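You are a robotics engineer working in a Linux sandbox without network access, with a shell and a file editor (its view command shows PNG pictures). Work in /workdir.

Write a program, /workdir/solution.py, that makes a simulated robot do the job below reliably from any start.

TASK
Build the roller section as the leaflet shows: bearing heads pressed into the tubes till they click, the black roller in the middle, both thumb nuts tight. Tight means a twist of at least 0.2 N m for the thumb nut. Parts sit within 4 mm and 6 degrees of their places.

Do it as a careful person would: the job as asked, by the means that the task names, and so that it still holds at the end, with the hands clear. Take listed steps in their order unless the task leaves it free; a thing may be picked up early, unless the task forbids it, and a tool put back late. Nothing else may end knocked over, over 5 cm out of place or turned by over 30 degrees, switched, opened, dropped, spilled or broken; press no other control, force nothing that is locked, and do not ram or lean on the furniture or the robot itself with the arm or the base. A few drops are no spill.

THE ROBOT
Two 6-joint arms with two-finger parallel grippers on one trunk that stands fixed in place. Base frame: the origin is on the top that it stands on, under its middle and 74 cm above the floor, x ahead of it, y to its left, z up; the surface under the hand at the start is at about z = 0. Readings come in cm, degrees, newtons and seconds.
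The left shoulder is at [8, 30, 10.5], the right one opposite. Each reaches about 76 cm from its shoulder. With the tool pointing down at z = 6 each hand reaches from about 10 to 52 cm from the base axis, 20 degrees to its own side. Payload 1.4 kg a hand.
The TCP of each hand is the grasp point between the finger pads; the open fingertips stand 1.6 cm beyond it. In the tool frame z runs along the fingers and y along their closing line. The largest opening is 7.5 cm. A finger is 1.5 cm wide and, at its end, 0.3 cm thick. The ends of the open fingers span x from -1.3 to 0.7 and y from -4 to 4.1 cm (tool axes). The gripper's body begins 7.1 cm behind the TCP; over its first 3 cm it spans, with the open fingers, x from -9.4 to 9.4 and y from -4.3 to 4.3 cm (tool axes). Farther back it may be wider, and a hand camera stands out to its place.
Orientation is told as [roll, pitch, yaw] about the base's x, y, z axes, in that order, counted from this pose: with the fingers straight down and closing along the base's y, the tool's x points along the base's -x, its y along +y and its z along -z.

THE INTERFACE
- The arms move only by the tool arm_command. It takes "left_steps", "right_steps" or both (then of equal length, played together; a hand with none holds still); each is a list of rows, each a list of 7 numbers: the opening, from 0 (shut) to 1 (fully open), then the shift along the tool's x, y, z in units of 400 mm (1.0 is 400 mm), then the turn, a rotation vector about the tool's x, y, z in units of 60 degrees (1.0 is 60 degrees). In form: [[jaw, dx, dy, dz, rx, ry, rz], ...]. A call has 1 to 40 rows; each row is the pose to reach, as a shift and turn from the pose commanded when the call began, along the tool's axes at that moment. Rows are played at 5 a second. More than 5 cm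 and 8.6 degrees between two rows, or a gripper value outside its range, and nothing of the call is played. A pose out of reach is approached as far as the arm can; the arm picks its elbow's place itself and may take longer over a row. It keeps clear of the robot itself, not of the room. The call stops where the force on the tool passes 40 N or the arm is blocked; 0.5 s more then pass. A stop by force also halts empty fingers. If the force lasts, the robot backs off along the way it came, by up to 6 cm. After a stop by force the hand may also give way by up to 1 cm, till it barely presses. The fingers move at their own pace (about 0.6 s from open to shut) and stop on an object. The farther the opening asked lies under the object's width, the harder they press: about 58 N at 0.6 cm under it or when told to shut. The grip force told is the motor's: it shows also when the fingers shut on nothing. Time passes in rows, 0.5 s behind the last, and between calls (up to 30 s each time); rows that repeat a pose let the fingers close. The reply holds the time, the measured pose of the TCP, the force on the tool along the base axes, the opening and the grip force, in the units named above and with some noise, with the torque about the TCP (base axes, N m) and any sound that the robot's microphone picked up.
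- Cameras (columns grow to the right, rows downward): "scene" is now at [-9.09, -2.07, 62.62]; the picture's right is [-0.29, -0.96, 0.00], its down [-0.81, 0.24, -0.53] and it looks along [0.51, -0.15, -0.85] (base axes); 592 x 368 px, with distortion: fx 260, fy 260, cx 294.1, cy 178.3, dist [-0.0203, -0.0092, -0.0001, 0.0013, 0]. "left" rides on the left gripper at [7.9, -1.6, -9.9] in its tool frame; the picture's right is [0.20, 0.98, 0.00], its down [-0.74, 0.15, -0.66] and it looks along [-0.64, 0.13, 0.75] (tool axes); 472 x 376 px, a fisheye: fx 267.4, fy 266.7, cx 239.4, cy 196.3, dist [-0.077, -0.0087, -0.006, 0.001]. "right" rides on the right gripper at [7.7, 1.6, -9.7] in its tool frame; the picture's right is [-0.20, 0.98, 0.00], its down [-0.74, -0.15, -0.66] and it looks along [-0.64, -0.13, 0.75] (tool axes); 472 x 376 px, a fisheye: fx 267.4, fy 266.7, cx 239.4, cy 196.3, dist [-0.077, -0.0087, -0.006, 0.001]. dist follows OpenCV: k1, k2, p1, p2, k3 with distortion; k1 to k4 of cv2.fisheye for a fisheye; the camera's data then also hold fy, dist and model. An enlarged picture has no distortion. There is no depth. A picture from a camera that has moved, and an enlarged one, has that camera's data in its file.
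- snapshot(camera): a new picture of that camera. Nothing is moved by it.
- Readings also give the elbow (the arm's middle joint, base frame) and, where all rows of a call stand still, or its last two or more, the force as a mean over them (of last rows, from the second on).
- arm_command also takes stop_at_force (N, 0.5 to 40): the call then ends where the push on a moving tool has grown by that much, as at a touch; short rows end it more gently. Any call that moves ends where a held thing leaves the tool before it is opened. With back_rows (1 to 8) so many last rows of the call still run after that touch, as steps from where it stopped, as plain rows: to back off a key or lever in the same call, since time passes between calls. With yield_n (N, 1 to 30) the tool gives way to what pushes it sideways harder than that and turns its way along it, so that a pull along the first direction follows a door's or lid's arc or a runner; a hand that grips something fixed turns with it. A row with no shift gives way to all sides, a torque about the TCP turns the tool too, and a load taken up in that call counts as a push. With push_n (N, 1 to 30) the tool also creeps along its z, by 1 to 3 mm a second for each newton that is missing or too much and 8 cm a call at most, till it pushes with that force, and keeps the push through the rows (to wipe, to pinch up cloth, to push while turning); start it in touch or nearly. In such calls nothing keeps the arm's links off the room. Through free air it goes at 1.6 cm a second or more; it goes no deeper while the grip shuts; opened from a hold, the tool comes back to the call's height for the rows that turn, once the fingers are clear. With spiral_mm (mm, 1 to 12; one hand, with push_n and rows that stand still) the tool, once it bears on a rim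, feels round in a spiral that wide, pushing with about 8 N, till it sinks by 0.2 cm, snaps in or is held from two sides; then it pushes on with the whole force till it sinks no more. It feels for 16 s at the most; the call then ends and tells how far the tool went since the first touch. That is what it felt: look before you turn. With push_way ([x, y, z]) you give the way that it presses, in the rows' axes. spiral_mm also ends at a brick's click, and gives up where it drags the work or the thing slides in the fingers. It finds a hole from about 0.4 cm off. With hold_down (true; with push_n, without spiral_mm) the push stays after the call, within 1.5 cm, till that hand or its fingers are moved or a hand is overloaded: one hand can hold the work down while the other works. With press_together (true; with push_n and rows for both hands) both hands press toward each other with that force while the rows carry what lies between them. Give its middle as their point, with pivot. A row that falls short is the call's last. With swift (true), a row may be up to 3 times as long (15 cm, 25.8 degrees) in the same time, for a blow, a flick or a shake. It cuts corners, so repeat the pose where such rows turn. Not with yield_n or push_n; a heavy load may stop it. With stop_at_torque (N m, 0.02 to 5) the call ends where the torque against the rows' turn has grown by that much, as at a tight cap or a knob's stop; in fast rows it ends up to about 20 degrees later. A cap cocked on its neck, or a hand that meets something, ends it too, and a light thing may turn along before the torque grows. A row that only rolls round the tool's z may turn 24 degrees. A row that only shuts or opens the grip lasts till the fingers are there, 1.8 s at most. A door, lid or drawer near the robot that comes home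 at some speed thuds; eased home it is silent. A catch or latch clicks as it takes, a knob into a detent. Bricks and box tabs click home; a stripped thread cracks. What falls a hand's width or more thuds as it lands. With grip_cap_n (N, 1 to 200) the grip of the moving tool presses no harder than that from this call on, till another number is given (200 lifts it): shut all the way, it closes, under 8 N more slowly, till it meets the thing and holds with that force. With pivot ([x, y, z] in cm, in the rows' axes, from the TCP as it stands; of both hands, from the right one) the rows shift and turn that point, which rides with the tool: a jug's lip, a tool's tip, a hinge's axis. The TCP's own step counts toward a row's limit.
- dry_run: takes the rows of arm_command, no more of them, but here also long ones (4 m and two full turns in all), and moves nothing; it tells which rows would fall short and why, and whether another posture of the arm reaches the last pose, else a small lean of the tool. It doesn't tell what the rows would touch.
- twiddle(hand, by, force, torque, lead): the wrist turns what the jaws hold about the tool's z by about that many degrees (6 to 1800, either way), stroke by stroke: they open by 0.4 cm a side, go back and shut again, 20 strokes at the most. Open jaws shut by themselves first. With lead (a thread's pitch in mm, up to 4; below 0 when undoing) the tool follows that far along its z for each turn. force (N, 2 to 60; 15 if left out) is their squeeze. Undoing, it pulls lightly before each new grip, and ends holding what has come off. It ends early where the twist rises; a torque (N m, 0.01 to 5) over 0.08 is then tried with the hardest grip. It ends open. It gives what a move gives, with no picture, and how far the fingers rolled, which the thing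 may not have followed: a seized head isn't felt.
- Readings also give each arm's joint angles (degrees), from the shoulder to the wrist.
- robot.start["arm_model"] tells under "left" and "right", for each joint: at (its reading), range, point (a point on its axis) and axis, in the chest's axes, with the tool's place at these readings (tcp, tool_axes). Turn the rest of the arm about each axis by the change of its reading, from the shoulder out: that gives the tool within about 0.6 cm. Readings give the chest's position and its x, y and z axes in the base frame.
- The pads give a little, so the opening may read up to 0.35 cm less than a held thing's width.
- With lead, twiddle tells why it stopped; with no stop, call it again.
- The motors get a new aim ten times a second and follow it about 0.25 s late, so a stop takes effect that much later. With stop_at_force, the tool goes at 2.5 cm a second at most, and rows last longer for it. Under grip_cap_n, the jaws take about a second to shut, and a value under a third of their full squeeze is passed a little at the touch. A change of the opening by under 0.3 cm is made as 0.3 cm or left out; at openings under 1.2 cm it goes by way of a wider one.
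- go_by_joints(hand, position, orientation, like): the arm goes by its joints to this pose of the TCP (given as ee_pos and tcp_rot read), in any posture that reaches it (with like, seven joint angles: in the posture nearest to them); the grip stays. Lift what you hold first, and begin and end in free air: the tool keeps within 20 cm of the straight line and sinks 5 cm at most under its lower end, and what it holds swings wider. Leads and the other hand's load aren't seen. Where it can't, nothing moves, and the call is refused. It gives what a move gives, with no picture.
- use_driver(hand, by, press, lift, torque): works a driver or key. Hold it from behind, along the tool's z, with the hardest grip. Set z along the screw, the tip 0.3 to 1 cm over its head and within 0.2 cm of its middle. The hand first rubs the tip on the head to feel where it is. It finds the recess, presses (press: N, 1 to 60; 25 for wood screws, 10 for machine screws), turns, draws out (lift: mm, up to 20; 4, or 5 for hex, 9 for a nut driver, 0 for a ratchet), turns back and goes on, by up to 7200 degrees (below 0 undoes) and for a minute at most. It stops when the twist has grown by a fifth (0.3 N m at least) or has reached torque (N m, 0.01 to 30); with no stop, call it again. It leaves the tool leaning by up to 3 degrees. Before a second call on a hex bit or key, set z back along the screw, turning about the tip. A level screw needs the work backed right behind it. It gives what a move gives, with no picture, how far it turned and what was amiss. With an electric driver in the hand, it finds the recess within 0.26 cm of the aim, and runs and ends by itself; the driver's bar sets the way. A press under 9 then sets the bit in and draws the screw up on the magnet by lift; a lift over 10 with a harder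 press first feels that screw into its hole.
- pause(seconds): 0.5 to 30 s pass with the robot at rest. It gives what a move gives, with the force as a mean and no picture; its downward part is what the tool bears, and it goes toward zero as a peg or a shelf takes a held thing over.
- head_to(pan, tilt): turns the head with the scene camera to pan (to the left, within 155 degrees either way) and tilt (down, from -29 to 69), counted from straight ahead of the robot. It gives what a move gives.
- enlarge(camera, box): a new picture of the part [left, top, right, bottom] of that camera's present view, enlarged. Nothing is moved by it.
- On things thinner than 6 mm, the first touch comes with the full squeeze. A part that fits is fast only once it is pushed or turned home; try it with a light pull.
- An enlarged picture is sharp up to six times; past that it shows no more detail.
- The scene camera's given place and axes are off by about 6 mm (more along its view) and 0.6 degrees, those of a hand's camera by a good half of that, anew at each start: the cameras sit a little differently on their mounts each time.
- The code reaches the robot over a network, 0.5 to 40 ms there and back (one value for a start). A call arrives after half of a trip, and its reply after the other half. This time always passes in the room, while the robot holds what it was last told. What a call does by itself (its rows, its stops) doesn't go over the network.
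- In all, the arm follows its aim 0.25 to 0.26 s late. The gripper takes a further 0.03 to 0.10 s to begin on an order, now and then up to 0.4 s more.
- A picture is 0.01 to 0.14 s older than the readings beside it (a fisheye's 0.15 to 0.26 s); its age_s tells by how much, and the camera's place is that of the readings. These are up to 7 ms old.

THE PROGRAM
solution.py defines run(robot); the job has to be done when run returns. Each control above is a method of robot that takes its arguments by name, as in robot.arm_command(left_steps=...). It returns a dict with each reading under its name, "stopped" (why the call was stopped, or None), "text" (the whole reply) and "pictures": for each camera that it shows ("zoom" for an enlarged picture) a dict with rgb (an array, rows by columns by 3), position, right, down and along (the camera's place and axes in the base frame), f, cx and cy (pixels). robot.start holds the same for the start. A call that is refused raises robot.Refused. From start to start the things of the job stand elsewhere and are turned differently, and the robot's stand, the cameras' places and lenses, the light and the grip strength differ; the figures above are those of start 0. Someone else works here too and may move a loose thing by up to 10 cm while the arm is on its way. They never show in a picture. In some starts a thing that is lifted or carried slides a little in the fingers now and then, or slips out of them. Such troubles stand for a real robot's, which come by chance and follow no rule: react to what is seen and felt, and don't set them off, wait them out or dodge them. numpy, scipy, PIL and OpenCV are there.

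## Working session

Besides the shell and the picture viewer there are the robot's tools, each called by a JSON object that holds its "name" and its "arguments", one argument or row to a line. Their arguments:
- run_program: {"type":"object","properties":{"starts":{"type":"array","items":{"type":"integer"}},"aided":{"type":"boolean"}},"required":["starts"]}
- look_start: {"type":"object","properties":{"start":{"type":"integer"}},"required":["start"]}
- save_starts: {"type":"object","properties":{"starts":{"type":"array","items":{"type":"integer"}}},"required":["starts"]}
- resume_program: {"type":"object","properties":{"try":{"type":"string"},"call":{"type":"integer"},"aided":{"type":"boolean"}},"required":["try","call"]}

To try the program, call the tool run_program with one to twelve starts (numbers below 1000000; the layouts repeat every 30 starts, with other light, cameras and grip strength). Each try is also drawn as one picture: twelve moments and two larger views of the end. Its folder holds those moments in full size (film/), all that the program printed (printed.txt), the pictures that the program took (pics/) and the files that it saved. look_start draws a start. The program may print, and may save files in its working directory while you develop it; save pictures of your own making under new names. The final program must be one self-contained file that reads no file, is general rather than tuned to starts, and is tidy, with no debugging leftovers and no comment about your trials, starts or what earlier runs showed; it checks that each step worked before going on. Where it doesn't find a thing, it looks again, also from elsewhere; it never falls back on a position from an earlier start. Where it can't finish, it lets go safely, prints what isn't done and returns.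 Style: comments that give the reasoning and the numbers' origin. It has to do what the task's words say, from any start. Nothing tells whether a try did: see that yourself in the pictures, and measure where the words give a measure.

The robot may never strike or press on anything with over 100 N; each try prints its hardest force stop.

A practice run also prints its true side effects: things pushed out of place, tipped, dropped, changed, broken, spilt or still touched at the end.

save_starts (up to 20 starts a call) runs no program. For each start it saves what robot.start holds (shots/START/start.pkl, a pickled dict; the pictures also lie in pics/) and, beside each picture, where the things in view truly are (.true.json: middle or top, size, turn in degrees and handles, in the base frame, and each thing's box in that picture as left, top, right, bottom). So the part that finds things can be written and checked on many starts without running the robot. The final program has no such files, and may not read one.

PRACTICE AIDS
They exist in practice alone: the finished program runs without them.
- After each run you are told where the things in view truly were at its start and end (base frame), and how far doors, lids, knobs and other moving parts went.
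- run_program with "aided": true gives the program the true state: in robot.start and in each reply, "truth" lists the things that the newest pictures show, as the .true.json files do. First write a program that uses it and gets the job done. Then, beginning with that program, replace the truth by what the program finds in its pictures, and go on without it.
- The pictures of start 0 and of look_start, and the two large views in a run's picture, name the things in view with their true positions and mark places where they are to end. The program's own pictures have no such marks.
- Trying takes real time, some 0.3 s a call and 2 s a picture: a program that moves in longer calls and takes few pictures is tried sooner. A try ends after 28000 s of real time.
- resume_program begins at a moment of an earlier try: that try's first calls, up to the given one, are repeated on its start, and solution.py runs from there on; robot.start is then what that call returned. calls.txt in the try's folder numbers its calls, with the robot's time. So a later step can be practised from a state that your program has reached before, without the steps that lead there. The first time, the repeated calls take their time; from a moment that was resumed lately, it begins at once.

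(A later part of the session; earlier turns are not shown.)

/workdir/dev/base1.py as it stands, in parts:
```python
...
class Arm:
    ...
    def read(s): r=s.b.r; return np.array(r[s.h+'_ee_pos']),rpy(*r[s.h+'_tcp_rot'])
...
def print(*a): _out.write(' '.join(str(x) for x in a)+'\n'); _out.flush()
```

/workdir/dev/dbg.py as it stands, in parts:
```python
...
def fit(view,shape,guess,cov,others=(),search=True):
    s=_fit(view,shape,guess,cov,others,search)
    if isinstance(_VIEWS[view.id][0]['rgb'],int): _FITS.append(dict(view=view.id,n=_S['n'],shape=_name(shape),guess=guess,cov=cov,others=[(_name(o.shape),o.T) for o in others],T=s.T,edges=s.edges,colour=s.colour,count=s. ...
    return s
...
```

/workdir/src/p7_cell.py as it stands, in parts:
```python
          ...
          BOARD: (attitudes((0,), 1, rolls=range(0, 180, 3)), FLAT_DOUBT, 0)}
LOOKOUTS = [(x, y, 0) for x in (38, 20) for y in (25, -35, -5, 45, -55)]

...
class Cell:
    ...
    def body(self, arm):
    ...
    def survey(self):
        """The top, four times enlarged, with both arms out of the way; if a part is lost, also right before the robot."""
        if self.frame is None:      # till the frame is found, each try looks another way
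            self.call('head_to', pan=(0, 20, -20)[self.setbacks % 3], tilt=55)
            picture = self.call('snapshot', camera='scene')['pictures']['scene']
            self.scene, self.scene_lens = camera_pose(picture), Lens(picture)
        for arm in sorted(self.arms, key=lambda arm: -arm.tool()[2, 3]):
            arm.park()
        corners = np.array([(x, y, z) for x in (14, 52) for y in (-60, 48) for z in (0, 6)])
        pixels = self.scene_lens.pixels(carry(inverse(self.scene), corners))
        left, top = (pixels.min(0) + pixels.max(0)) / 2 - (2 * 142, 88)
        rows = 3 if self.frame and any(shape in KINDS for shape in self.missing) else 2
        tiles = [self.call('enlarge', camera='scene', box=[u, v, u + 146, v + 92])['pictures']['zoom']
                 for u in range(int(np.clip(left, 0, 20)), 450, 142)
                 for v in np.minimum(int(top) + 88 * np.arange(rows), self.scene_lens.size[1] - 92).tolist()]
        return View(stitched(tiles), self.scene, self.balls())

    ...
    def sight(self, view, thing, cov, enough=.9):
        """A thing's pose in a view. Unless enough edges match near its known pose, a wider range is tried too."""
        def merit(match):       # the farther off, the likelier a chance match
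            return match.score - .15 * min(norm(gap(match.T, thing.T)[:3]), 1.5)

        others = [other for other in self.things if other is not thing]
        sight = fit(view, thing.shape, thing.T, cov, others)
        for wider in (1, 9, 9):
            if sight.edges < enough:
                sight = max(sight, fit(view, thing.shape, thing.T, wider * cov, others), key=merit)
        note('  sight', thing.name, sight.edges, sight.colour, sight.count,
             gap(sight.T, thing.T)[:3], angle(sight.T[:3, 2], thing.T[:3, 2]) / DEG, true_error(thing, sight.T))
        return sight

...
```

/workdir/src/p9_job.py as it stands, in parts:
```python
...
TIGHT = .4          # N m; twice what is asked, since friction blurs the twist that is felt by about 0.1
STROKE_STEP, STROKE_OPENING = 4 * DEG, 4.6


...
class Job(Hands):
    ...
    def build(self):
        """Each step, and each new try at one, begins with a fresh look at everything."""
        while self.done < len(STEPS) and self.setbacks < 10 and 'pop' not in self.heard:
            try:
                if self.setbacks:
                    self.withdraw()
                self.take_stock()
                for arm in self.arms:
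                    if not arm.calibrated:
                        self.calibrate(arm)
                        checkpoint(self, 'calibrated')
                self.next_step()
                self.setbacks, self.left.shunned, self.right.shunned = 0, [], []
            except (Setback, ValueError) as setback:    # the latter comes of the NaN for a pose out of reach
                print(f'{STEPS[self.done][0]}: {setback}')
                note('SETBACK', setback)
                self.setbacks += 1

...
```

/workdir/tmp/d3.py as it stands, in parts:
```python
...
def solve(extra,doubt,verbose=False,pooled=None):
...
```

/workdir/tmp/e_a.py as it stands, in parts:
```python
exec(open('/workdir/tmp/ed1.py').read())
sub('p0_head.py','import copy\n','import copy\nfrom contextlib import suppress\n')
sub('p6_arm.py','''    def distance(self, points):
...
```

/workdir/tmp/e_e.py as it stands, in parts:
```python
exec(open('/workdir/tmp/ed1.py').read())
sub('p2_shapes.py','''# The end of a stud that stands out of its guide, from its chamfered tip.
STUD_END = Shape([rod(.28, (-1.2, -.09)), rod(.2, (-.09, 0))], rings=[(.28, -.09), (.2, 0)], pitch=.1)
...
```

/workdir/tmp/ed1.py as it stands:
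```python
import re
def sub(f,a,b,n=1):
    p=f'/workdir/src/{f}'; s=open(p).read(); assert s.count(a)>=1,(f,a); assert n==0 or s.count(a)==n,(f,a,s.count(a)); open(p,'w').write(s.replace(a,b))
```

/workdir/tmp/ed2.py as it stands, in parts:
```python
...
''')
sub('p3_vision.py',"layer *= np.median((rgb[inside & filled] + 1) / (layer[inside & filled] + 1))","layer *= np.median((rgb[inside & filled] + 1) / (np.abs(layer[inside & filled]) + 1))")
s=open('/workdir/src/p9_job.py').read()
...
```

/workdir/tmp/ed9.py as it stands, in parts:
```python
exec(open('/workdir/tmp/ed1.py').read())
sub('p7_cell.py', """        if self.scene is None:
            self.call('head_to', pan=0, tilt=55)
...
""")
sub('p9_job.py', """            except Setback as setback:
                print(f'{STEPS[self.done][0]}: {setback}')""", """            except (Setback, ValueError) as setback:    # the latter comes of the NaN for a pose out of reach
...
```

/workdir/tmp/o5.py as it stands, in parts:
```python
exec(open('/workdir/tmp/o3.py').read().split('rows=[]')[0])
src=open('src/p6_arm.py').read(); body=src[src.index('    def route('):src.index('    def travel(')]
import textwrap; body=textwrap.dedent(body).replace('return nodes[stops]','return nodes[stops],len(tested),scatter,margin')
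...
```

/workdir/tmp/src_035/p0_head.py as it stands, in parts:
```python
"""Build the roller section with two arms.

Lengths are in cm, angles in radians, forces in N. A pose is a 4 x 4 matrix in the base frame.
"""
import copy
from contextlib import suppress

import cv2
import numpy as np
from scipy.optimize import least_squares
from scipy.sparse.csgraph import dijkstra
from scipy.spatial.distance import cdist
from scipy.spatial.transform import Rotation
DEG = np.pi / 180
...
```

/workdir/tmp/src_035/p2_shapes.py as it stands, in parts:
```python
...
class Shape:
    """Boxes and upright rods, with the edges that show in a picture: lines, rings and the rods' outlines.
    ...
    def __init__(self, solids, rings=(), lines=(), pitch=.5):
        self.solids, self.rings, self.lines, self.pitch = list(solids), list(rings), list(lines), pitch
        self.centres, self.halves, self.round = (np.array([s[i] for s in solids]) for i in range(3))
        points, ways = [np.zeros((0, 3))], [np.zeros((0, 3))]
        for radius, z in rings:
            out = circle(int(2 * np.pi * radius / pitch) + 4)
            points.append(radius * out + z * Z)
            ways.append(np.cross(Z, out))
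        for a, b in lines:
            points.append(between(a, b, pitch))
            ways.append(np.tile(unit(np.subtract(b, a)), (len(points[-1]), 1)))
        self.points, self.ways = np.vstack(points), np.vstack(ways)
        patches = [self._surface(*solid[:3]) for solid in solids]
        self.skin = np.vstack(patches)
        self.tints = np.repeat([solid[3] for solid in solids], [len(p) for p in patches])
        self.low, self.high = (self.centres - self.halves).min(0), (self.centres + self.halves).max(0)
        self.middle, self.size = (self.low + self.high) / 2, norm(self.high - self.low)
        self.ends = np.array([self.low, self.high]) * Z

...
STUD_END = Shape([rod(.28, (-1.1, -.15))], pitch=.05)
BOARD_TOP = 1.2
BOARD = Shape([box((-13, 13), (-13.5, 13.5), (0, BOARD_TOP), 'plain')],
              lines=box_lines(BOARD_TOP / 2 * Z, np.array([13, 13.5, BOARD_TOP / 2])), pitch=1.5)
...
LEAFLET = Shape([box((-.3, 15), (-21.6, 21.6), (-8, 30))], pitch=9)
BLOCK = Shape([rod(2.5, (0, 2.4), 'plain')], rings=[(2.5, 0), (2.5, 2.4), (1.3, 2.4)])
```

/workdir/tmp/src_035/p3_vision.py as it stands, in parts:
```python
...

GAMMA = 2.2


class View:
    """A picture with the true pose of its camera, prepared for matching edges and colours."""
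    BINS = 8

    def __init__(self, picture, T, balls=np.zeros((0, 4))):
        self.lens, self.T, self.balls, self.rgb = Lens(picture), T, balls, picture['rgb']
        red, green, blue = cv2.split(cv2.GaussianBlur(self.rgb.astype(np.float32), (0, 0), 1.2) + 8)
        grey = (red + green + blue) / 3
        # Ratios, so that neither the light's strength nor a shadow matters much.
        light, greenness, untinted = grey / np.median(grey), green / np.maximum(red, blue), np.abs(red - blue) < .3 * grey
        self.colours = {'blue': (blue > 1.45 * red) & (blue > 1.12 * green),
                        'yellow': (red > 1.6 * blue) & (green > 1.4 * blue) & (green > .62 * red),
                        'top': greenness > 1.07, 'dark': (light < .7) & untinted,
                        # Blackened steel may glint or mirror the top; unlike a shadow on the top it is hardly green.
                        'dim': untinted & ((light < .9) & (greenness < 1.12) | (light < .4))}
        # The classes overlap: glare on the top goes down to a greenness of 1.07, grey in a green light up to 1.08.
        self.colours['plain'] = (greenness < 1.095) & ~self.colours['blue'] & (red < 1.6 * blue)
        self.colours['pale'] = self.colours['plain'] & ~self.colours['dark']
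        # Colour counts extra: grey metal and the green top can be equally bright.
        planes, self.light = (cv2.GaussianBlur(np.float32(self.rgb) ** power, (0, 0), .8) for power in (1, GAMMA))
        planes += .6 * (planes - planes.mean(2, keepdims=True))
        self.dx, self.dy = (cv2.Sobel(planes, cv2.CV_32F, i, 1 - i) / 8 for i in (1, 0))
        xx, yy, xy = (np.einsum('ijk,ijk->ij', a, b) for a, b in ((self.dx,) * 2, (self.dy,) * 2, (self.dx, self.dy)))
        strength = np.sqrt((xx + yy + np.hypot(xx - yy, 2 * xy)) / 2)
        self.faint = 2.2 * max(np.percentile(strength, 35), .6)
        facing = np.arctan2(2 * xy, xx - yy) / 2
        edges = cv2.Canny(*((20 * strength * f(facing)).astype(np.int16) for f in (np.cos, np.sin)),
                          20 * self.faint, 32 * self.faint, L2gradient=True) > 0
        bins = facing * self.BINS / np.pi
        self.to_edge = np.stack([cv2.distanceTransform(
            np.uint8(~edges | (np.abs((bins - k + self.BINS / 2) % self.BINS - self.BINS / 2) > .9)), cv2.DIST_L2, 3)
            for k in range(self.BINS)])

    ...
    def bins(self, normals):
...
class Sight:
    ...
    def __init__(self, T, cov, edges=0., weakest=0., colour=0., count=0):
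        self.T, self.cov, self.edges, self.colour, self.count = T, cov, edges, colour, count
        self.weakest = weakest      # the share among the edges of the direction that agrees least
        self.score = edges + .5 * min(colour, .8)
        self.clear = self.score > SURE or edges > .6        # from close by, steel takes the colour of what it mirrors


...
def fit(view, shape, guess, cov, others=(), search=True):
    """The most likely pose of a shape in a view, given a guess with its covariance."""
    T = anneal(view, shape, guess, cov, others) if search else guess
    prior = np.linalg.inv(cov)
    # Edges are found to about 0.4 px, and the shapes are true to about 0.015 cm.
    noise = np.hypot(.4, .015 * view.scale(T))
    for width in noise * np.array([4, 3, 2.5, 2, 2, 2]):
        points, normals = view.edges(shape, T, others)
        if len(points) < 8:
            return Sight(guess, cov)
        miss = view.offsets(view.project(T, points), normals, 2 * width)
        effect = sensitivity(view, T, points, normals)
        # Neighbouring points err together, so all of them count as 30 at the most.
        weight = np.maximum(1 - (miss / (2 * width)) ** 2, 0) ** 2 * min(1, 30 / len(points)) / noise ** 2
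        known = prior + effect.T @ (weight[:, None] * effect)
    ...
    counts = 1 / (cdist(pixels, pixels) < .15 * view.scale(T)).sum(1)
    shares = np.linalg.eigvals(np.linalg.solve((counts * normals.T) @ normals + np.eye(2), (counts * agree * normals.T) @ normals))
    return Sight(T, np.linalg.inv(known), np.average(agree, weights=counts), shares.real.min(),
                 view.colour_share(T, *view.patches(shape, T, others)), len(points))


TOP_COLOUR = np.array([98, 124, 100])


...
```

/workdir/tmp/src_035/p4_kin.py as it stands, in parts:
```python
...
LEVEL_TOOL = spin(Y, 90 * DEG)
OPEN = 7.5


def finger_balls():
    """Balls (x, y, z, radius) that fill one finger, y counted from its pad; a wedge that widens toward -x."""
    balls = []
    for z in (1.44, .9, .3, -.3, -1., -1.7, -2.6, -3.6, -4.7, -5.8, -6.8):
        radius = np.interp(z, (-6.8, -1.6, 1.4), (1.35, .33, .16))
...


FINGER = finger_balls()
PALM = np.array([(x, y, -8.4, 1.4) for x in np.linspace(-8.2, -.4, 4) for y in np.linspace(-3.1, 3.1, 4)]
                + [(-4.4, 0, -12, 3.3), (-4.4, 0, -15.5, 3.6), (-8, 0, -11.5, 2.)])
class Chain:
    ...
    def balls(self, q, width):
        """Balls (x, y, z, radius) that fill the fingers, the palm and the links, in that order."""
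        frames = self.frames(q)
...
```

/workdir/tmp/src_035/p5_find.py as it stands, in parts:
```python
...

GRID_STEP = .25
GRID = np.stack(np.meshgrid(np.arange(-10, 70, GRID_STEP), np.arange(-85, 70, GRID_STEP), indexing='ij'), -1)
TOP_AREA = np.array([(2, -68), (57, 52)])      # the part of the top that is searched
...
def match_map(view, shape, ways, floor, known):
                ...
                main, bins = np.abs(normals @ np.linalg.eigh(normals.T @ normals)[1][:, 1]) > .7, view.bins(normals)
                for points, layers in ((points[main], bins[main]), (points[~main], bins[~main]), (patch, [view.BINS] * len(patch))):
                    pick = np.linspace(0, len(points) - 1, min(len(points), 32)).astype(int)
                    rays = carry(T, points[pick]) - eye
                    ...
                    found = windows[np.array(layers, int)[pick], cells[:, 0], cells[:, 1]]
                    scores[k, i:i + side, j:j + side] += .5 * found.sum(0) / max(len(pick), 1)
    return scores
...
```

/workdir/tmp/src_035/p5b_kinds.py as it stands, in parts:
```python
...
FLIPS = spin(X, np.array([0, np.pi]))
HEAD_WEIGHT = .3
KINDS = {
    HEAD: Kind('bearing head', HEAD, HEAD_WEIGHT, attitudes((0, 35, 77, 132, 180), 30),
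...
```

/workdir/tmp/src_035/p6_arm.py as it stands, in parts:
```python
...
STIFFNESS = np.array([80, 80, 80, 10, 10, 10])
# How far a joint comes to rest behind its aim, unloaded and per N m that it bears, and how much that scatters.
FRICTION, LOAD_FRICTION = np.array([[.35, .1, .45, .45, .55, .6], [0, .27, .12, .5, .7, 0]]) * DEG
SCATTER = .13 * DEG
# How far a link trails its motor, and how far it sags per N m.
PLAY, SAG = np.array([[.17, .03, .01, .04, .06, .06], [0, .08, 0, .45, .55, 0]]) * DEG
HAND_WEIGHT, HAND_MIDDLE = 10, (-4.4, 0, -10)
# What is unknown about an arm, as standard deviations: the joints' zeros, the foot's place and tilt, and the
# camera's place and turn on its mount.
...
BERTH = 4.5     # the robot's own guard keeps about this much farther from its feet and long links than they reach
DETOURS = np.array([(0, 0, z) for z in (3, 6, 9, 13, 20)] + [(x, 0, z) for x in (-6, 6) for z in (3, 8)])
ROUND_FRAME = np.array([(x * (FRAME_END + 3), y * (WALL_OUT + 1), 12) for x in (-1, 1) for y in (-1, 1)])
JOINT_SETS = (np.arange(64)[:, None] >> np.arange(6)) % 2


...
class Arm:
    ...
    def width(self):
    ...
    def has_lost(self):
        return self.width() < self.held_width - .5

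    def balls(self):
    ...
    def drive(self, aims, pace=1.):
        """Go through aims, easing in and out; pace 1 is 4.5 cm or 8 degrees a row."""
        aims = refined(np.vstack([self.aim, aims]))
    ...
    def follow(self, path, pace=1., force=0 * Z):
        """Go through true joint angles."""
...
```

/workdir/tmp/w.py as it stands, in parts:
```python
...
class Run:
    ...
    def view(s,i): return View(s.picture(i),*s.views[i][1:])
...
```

```bash
cd /workdir; ls runs/003_start0/pics runs/004_start0/pics | head -80; python - <<'EOF'
import cv2,glob,numpy as np
fs=sorted(glob.glob('runs/003_start0/pics/*zoom.png'))[:8]
ims=[cv2.resize(cv2.imread(f),(480,300)) for f in fs]
while len(ims)%4: ims.append(ims[0]*0)
cv2.imwrite('tmp/m.png',np.vstack([np.hstack(ims[i:i+4]) for i in range(0,len(ims),4)]))
print(fs)
EOF
```

```text
runs/003_start0/pics:
000_left.json
000_left.png
000_right.json
000_right.png
000_scene.json
000_scene.png
002_scene.json
002_scene.png
003_zoom.json
003_zoom.png
004_zoom.json
004_zoom.png
005_zoom.json
005_zoom.png
006_zoom.json
006_zoom.png
007_zoom.json
007_zoom.png

runs/004_start0/pics:
000_left.json
000_left.png
000_right.json
000_right.png
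000_scene.json
000_scene.png
002_scene.json
002_scene.png
003_zoom.json
003_zoom.png
004_zoom.json
004_zoom.png
005_zoom.json
005_zoom.png
006_zoom.json
006_zoom.png
007_zoom.json
007_zoom.png
008_zoom.json
008_zoom.png
009_zoom.json
009_zoom.png
010_zoom.json
010_zoom.png
011_zoom.json
011_zoom.png
012_zoom.json
012_zoom.png
013_zoom.json
013_zoom.png
['runs/003_start0/pics/003_zoom.png', 'runs/003_start0/pics/004_zoom.png', 'runs/003_start0/pics/005_zoom.png', 'runs/003_start0/pics/006_zoom.png', 'runs/003_start0/pics/007_zoom.png']
```

View /workdir/tmp/m.png

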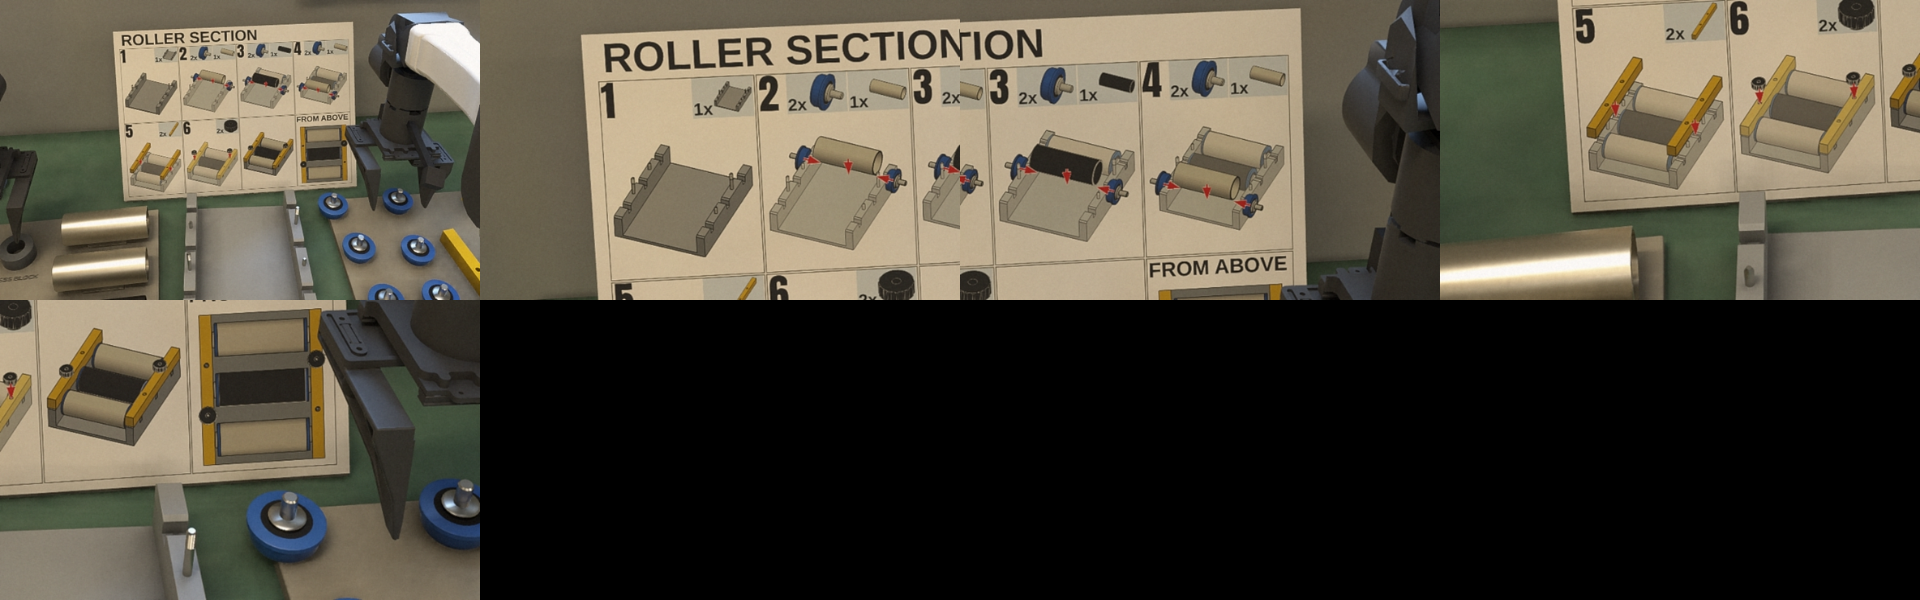

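```bash
cd /workdir; cat > mkfinal.py <<'EOF'
"""Joins src/p*.py into solution.py, leaving out the development logging."""
import ast, glob, re
text = ''.join(open(f).read() for f in sorted(glob.glob('/workdir/src/p[0-9]*.py')))
lines, drop = text.split('\n'), set()
for node in ast.walk(ast.parse(text)):
    if isinstance(node, ast.Expr) and isinstance(node.value, ast.Call) and getattr(node.value.func, 'id', '') in ('note', 'checkpoint'):
        drop |= set(range(node.lineno - 1, node.end_lineno))
drop |= {i for i, l in enumerate(lines) if l.strip().startswith('before = (nut.T - tip)')}
text = '\n'.join(l for i, l in enumerate(lines) if i not in drop).rstrip() + '\n'
ast.parse(text)
assert not re.search(r'\bnote\(|checkpoint|true_error', text)
open('/workdir/solution.py', 'w').write(text)
print(text.count('\n'), 'lines, longest', max(map(len, text.split('\n'))))
EOF
python mkfinal.py; python -m pyflakes solution.py 2>&1 | head; python - <<'EOF'
import ast,re,collections
t=open('/workdir/solution.py').read(); tree=ast.parse(t)
loads=collections.Counter(); attrs=collections.Counter()
for n in ast.walk(tree):
    if isinstance(n,ast.Name) and isinstance(n.ctx,ast.Load): loads[n.id]+=1
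    if isinstance(n,ast.Attribute) and isinstance(n.ctx,ast.Load): attrs[n.attr]+=1
for n in ast.walk(tree):
    if isinstance(n,(ast.FunctionDef,ast.ClassDef)) and not loads[n.name] and not attrs[n.name]: print('unused def',n.name)
    if isinstance(n,ast.Attribute) and isinstance(n.ctx,ast.Store) and not attrs[n.attr]: print('unused attr',n.attr,n.lineno)
for n in tree.body:
    if isinstance(n,ast.Assign):
        for m in ast.walk(n):
            if isinstance(m,ast.Name) and isinstance(m.ctx,ast.Store) and not loads[m.id]: print('unused const',m.id)
for f in ast.walk(tree):
    if isinstance(f,ast.FunctionDef):
        L={m.id for m in ast.walk(f) if isinstance(m,ast.Name) and isinstance(m.ctx,ast.Load)}
        for m in ast.walk(f):
            if isinstance(m,ast.Name) and isinstance(m.ctx,ast.Store) and m.id not in L and m.id!='_': print('unused local',f.name,m.id,m.lineno)
        for a in f.args.args:
            if a.arg not in L and a.arg!='self': print('unused arg',f.name,a.arg,f.lineno)
for i,l in enumerate(t.split('\n')):
    if len(l)>130: print('long',i+1,len(l))
EOF
grep -n -i "trial\|start \|starts\|run \b\|earlier\|debug" solution.py
```

```text
2322 lines, longest 132
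python3.13: No module named pyflakes
unused attr rings 141
unused attr lines 141
unused attr colour 464
unused arg off_stud arm 2146
unused arg off_stud q 2146
long 526 131
long 742 132
101:    """Jacobian by differences; the derivatives run along the last axis."""
```

```bash
cd /workdir; cat > tmp/ed10.py <<'EOF'
exec(open('/workdir/tmp/ed1.py').read())
sub('p0_head.py', '''"""Build the roller section with two arms.

Lengths are in cm, angles in radians, forces in N. A pose is a 4 x 4 matrix in the base frame.
"""''', '''"""Build the roller section with two arms.

Things are found by matching the edges and colours of their shapes in pictures: all of them in a survey by the
scene camera, and each one again by a hand's camera before it is gripped, pressed or set down. The arms' readings
are some millimetres and degrees off, so each arm is first calibrated by looking at the frame.

Then the leaflet's steps follow. For a roller, the left hand stands the tube on end and the right one presses a
head in till it clicks, twice; the roller is laid into its notches. The guides go over their studs and pins, and
the thumb nuts are turned till the wrist feels them tight. A step that fails is tried anew after a fresh survey.

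Lengths are in cm, angles in radians, forces in N. A pose is a 4 x 4 matrix in the base frame.
"""''')
sub('p2_shapes.py', "self.solids, self.rings, self.lines, self.pitch = list(solids), list(rings), list(lines), pitch",
    "self.solids, self.pitch = list(solids), pitch")
sub('p2_shapes.py', "BOARD_TOP = 1.2\n", "# The two loose boards on which the parts lie ready.\nBOARD_TOP = 1.2\n")
sub('p2_shapes.py', "BLOCK = Shape(", "# The press block is only kept clear of; the leaflet does not call for it.\nBLOCK = Shape(")
sub('p3_vision.py', "self.T, self.cov, self.edges, self.colour, self.count = T, cov, edges, colour, count",
    "self.T, self.cov, self.edges, self.count = T, cov, edges, count")
sub('p3_vision.py', """    shares = np.linalg.eigvals(np.linalg.solve((counts * normals.T) @ normals + np.eye(2), (counts * agree * normals.T) @ normals))
""", """    weighted = counts * normals.T
    shares = np.linalg.eigvals(np.linalg.solve(weighted @ normals + np.eye(2), (agree * weighted) @ normals))
""")
sub('p3_vision.py', "GAMMA = 2.2\n", "GAMMA = 2.2     # of the usual encoding of light as pixel values\n")
sub('p3_vision.py', "TOP_COLOUR = np.array([98, 124, 100])\n", "TOP_COLOUR = np.array([98, 124, 100])       # the green top in white light\n")
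sub('p3_vision.py', """    BINS = 8
""", """    BINS = 8        # edges are sorted by their direction, in steps of 22.5 degrees
""")
sub('p3_vision.py', """        self.faint = 2.2 *""", """        # Over a third of any picture is blank; an edge has to stand well out of the grain there.
        self.faint = 2.2 *""")
sub('p4_kin.py', "OPEN = 7.5\n", "OPEN = 7.5      # the gripper's largest opening\n")
sub('p4_kin.py', '''    """Balls (x, y, z, radius) that fill one finger, y counted from its pad; a wedge that widens toward -x."""
''', '''    """Balls (x, y, z, radius) that fill one finger, y counted from its pad.

    It is a wedge that widens toward -x, from a tip 0.3 thick and 1.6 beyond the TCP to the gripper's body.
    """
''')
sub('p4_kin.py', "PALM = np.array(", "# The body begins 7.1 behind the TCP and spans x to -9.4 and y to 4.3 either way; the motor sits behind it.\nPALM = np.array(")
sub('p4_kin.py', '''        """Balls (x, y, z, radius) that fill the fingers, the palm and the links, in that order."""''',
    '''        """Balls (x, y, z, radius) that fill the fingers, the palm and the links, in that order; sizes from pictures."""''')
sub('p5_find.py', "GRID_STEP = .25\n", "GRID_STEP = .25     # about 3 px of the survey\n")
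sub('p5_find.py', """                    scores[k, i:i + side, j:j + side] +=""", """                    scores[k, i:i + side, j:j + side] +=""")
sub('p5_find.py', """                for points, layers in ((points[main], bins[main]), (points[~main], bins[~main]), (patch, [view.BINS] * len(patch))):
""", """                groups = (points[main], bins[main]), (points[~main], bins[~main]), (patch, [view.BINS] * len(patch))
                for points, layers in groups:
""")
sub('p5b_kinds.py', "HEAD_WEIGHT = .3\n", """# Weights (N) are estimates from the parts' sizes and materials. The tilts are those of a part that stands, lies
# on its side or leans on a rim; the seats are its steps, and along a long part the farther out the poorer.
HEAD_WEIGHT = .3
""")
sub('p6_arm.py', "# How far a joint comes to rest behind its aim, unloaded and per N m that it bears, and how much that scatters.\n",
    "# How far a joint comes to rest behind its aim, unloaded and per N m that it bears, and how much that scatters;\n# measured as aims less readings.\n")
sub('p6_arm.py', "# How far a link trails its motor, and how far it sags per N m.\n",
    "# How far a link trails its motor, and how far it sags per N m; measured as readings less what the hand's camera sees.\n")
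sub('p6_arm.py', "HAND_WEIGHT, HAND_MIDDLE = 10, (-4.4, 0, -10)\n", "HAND_WEIGHT, HAND_MIDDLE = 10, (-4.4, 0, -10)       # about 1 kg, in the middle of the gripper's body\n")
sub('p6_arm.py', "DETOURS = np.array(", "# Ways round an obstacle that are tried first: over it, and for a load also past the frame's corners.\nDETOURS = np.array(")
sub('p6_arm.py', "JOINT_SETS = (np.arange(64)[:, None] >> np.arange(6)) % 2\n", "JOINT_SETS = (np.arange(64)[:, None] >> np.arange(6)) % 2       # every choice among the six joints\n")
sub('p6_arm.py', '''"""Go through aims, easing in and out; pace 1 is 4.5 cm or 8 degrees a row."""''',
    '''"""Go through aims, easing in and out; pace 1 is 4.5 cm or 8 degrees a row, just under a row's limits."""''')
sub('p6_arm.py', """        return self.width() < self.held_width - .5
""", """        return self.width() < self.held_width - .5      # the pads give by 0.35 cm at the most
""")
sub('p7_cell.py', "LOOKOUTS = [", "# Places that a hand's camera searches for a lost part; their patches cover what the arms can reach.\nLOOKOUTS = [")
sub('p7_cell.py', "sight.edges, sight.colour, sight.count,", "sight.edges, sight.score, sight.count,")
sub('p7_cell.py', """        corners = np.array([(x, y, z) for x in (14, 52) for y in (-60, 48) for z in (0, 6)])
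""", """        # Tiles of a quarter of the picture each way, overlapping by 4 px, are centred on the middle of the top.
        corners = np.array([(x, y, z) for x in (14, 52) for y in (-60, 48) for z in (0, 6)])
""")
sub('p9_job.py', "STROKE_STEP, STROKE_OPENING = 4 * DEG, 4.6\n", "STROKE_STEP, STROKE_OPENING = 4 * DEG, 4.6      # open, the fingers pass the knurl by 1 cm a side\n")
sub('p9_job.py', '''        """Each step, and each new try at one, begins with a fresh look at everything."""
''', '''        """Each step, and each new try at one, begins with a fresh look; ten setbacks in a row end the work."""
''')
s=open('/workdir/dev/dbg.py').read().replace('colour=s.colour','colour=2*(s.score-s.edges)'); open('/workdir/dev/dbg.py','w').write(s)
EOF
python tmp/ed10.py; python mkfinal.py; grep -n "\.rings\|\.lines\|\.colour\b" solution.py tmp/fake.py tmp/w.py tmp/k6.py; python -c "
import solution; print('ok')"; sed -n 1,30p solution.py
```

```text
2345 lines, longest 130
ok
"""Build the roller section with two arms.

Things are found by matching the edges and colours of their shapes in pictures: all of them in a survey by the
scene camera, and each one again by a hand's camera before it is gripped, pressed or set down. The arms' readings
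are some millimetres and degrees off, so each arm is first calibrated by looking at the frame.

Then the leaflet's steps follow. For a roller, the left hand stands the tube on end and the right one presses a
head in till it clicks, twice; the roller is laid into its notches. The guides go over their studs and pins, and
the thumb nuts are turned till the wrist feels them tight. A step that fails is tried anew after a fresh survey.

Lengths are in cm, angles in radians, forces in N. A pose is a 4 x 4 matrix in the base frame.
"""
import copy
from contextlib import suppress

import cv2
import numpy as np
from scipy.optimize import least_squares
from scipy.sparse.csgraph import dijkstra
from scipy.spatial.distance import cdist
from scipy.spatial.transform import Rotation

DEG = np.pi / 180
X, Y, Z = np.eye(3)
RANDOM = np.random.default_rng(0)


class Setback(Exception):
    """A step did not go as planned; it is tried anew from what is seen then."""
```

```bash
cd /workdir; python - <<'EOF'
exec(open('/workdir/tmp/ed1.py').read())
sub('p7_cell.py', "for a lost part; their patches cover what the arms can reach.", "for a lost part, spread over what the arms can reach.")
EOF
python mkfinal.py; mkdir -p tmp/src_036; cp src/*.py tmp/src_036/; cp solution.py tmp/final_036.py; md5sum solution.py
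```

```text
2345 lines, longest 130
a71f5a79aa0346300699fb738deb2b2c  solution.py
```

{"name": "run_program", "arguments": {
  "starts": [91,100]
}}

```text
start 91: the program ran to its end; ended at 2021 s after 1190 calls; force stops 0; side effects: none; picture: runs/036_start91/film.png
truly, at the start (base frame, cm): roller frame middle [31.8, -12.8, 4.4], turned -102.0 degrees; steel roller tube middle [42.2, 8.7, 3.7], turned 2.0 degrees; rubber roller tube middle [26.2, 8.2, 3.7], turned 2.0 degrees; steel roller tube middle [34.2, 8.5, 3.7], turned 2.0 degrees; side guide middle [33.0, -45.7, 2.4], turned -90.0 degrees; side guide middle [27.0, -53.8, 2.4], turned 113.0 degrees; bearing head middle [41.0, -30.7, 3.1], turned 90.0 degrees; bearing head middle [41.0, -38.5, 3.1], turned 90.0 degrees; bearing head middle [34.2, -28.9, 3.1], turned 103.0 degrees; bearing head middle [33.0, -38.5, 3.1], turned 90.0 degrees; bearing head middle [20.5, -30.0, 3.1], turned -155.0 degrees; bearing head middle [21.9, -38.2, 3.1], turned 63.0 degrees; thumb nut middle [37.4, 27.5, 2.1], turned 97.0 degrees; thumb nut middle [28.4, 18.0, 2.1], turned -161.0 degrees; bearing board middle [32.5, -40.5, 0.6], turned -90.0 degrees; orange wiper middle [30.2, 40.7, 1.9], its own corners [[20.3, 38.6, 2.6], [21.5, 46.3, 0.1], [40.1, 50.6, 0.1], [27.3, 36.2, 1.0]], 28% lying open
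truly, at the end (base frame, cm): roller frame middle [31.7, -12.8, 4.4], turned -102.0 degrees; steel roller tube middle [24.4, -11.3, 4.1], turned 168.0 degrees; rubber roller tube middle [31.7, -12.8, 4.1], turned 168.0 degrees; steel roller tube middle [39.1, -14.4, 4.1], turned 168.0 degrees; side guide middle [30.0, -20.9, 6.2], turned -102.0 degrees; side guide middle [33.4, -4.7, 6.2], turned 78.0 degrees; bearing head middle [37.6, -21.3, 4.1], turned 168.0 degrees; bearing head middle [40.6, -7.5, 4.1], turned -12.0 degrees; bearing head middle [33.2, -6.0, 4.1], turned -12.0 degrees; bearing head middle [30.2, -19.7, 4.1], turned 168.0 degrees; bearing head middle [22.9, -18.1, 4.1], turned -12.0 degrees; bearing head middle [25.8, -4.4, 4.1], turned -12.0 degrees; thumb nut middle [29.8, -4.0, 8.3], turned -10.0 degrees; thumb nut middle [33.7, -21.6, 8.3], turned 107.0 degrees; orange wiper middle [30.2, 40.7, 1.9], its own corners [[20.3, 38.6, 2.6], [21.5, 46.3, 0.1], [40.1, 50.6, 0.1], [27.3, 36.2, 1.0]], 28% lying open
the first steel roller: the right arm stopped: stopped in row 12 (right hand): the held thing left the tool; the commanded pose is now the measured one
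the first steel roller: the right arm stopped: fell short
the black roller: the right arm stopped: stopped in row 17 (right hand): the held thing left the tool; the commanded pose is now the measured one
The roller section is built.

start 100: the program ran to its end; ended at 1932 s after 1128 calls; force stops 0; side effects: none; picture: runs/036_start100/film.png
truly, at the start (base frame, cm): roller frame middle [35.0, -3.8, 4.4], turned -82.0 degrees; steel roller tube middle [42.2, 20.4, 3.7], turned -1.0 degrees; rubber roller tube middle [26.2, 20.6, 3.7], turned -1.0 degrees; steel roller tube middle [34.2, 20.5, 3.7], turned -1.0 degrees; side guide middle [33.0, -35.7, 2.4], turned -90.0 degrees; side guide middle [27.3, -46.9, 1.2], turned -91.0 degrees; bearing head middle [41.0, -20.7, 3.1], turned 90.0 degrees; bearing head middle [42.2, -29.4, 3.1], turned 171.0 degrees; bearing head middle [33.0, -20.7, 3.1], turned 90.0 degrees; bearing head middle [33.0, -28.5, 3.1], turned 90.0 degrees; bearing head middle [25.0, -20.7, 3.1], turned 90.0 degrees; bearing head middle [21.5, -29.7, 3.1], turned -116.0 degrees; thumb nut middle [21.3, 37.5, 2.1], turned 117.0 degrees; thumb nut middle [32.6, 30.6, 2.1], turned 31.0 degrees; tube board middle [33.9, 26.0, 1.8], turned -91.0 degrees; bearing board middle [32.5, -30.5, 0.6], turned -90.0 degrees
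truly, at the end (base frame, cm): roller frame middle [35.0, -3.8, 4.4], turned -83.0 degrees; steel roller tube middle [27.5, -4.9, 4.1], turned 7.0 degrees; rubber roller tube middle [34.9, -3.9, 4.1], turned -173.0 degrees; steel roller tube middle [42.4, -2.9, 4.1], turned 8.0 degrees; side guide middle [33.9, 4.4, 6.2], turned -83.0 degrees; side guide middle [36.0, -12.1, 6.2], turned -83.0 degrees; bearing head middle [41.5, 4.0, 4.1], turned 7.0 degrees; bearing head middle [43.3, -9.9, 4.1], turned -172.0 degrees; bearing head middle [35.9, -10.9, 4.1], turned -173.0 degrees; bearing head middle [34.0, 3.1, 4.1], turned 7.0 degrees; bearing head middle [26.6, 2.1, 4.1], turned 7.0 degrees; bearing head middle [28.4, -11.8, 4.1], turned 7.0 degrees; thumb nut middle [30.2, 3.8, 8.3], turned -34.0 degrees; thumb nut middle [39.7, -11.5, 8.3], turned -61.0 degrees; orange wiper middle [30.2, 50.7, 1.9], its own corners [[20.3, 48.6, 2.6], [21.5, 56.3, 0.1], [40.1, 60.6, 0.1], [27.3, 46.2, 1.0]], 28% lying open
the first steel roller: the right arm stopped: stopped in row 11 (right hand): the held thing left the tool; the commanded pose is now the measured one
The roller section is built.
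```

View /workdir/runs/036_start91/film.png

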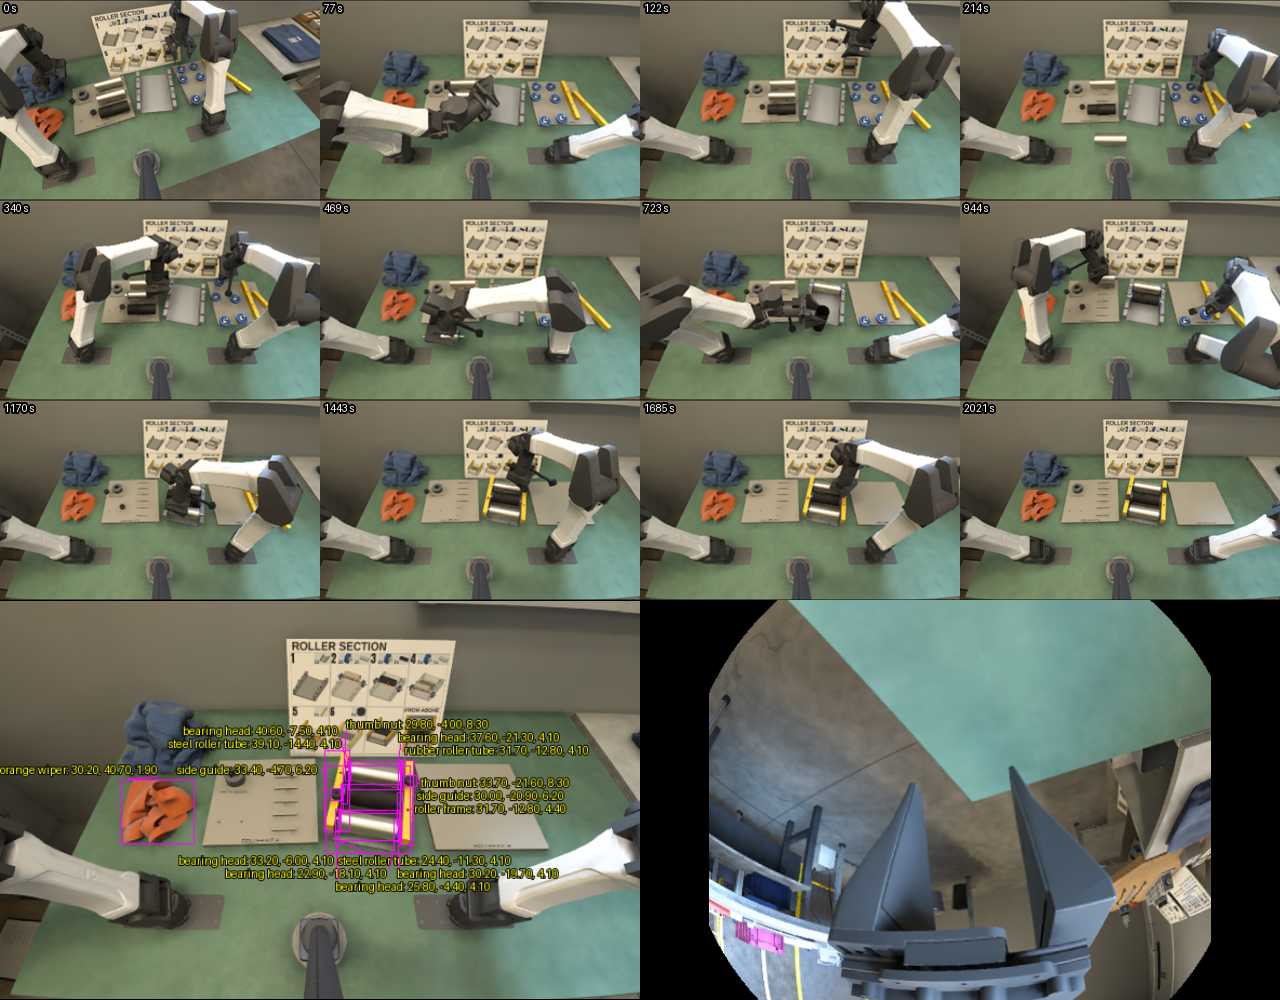

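```bash
cd /workdir; ls runs/036_start91; tail -5 runs/036_start91/calls.txt | cut -c1-300; grep -c snap runs/036_start*/calls.txt; grep -n -i "heard\|thud\|pop" runs/036_start91/calls.txt | head
```

```text
calls.txt
film
film.png
pics
printed.txt
solution.py
1185 2020.7 s enlarge
1186 2020.7 s enlarge
1187 2020.7 s enlarge
1188 2020.7 s enlarge
1189 2020.7 s enlarge
runs/036_start100/calls.txt:67
runs/036_start91/calls.txt:64
```

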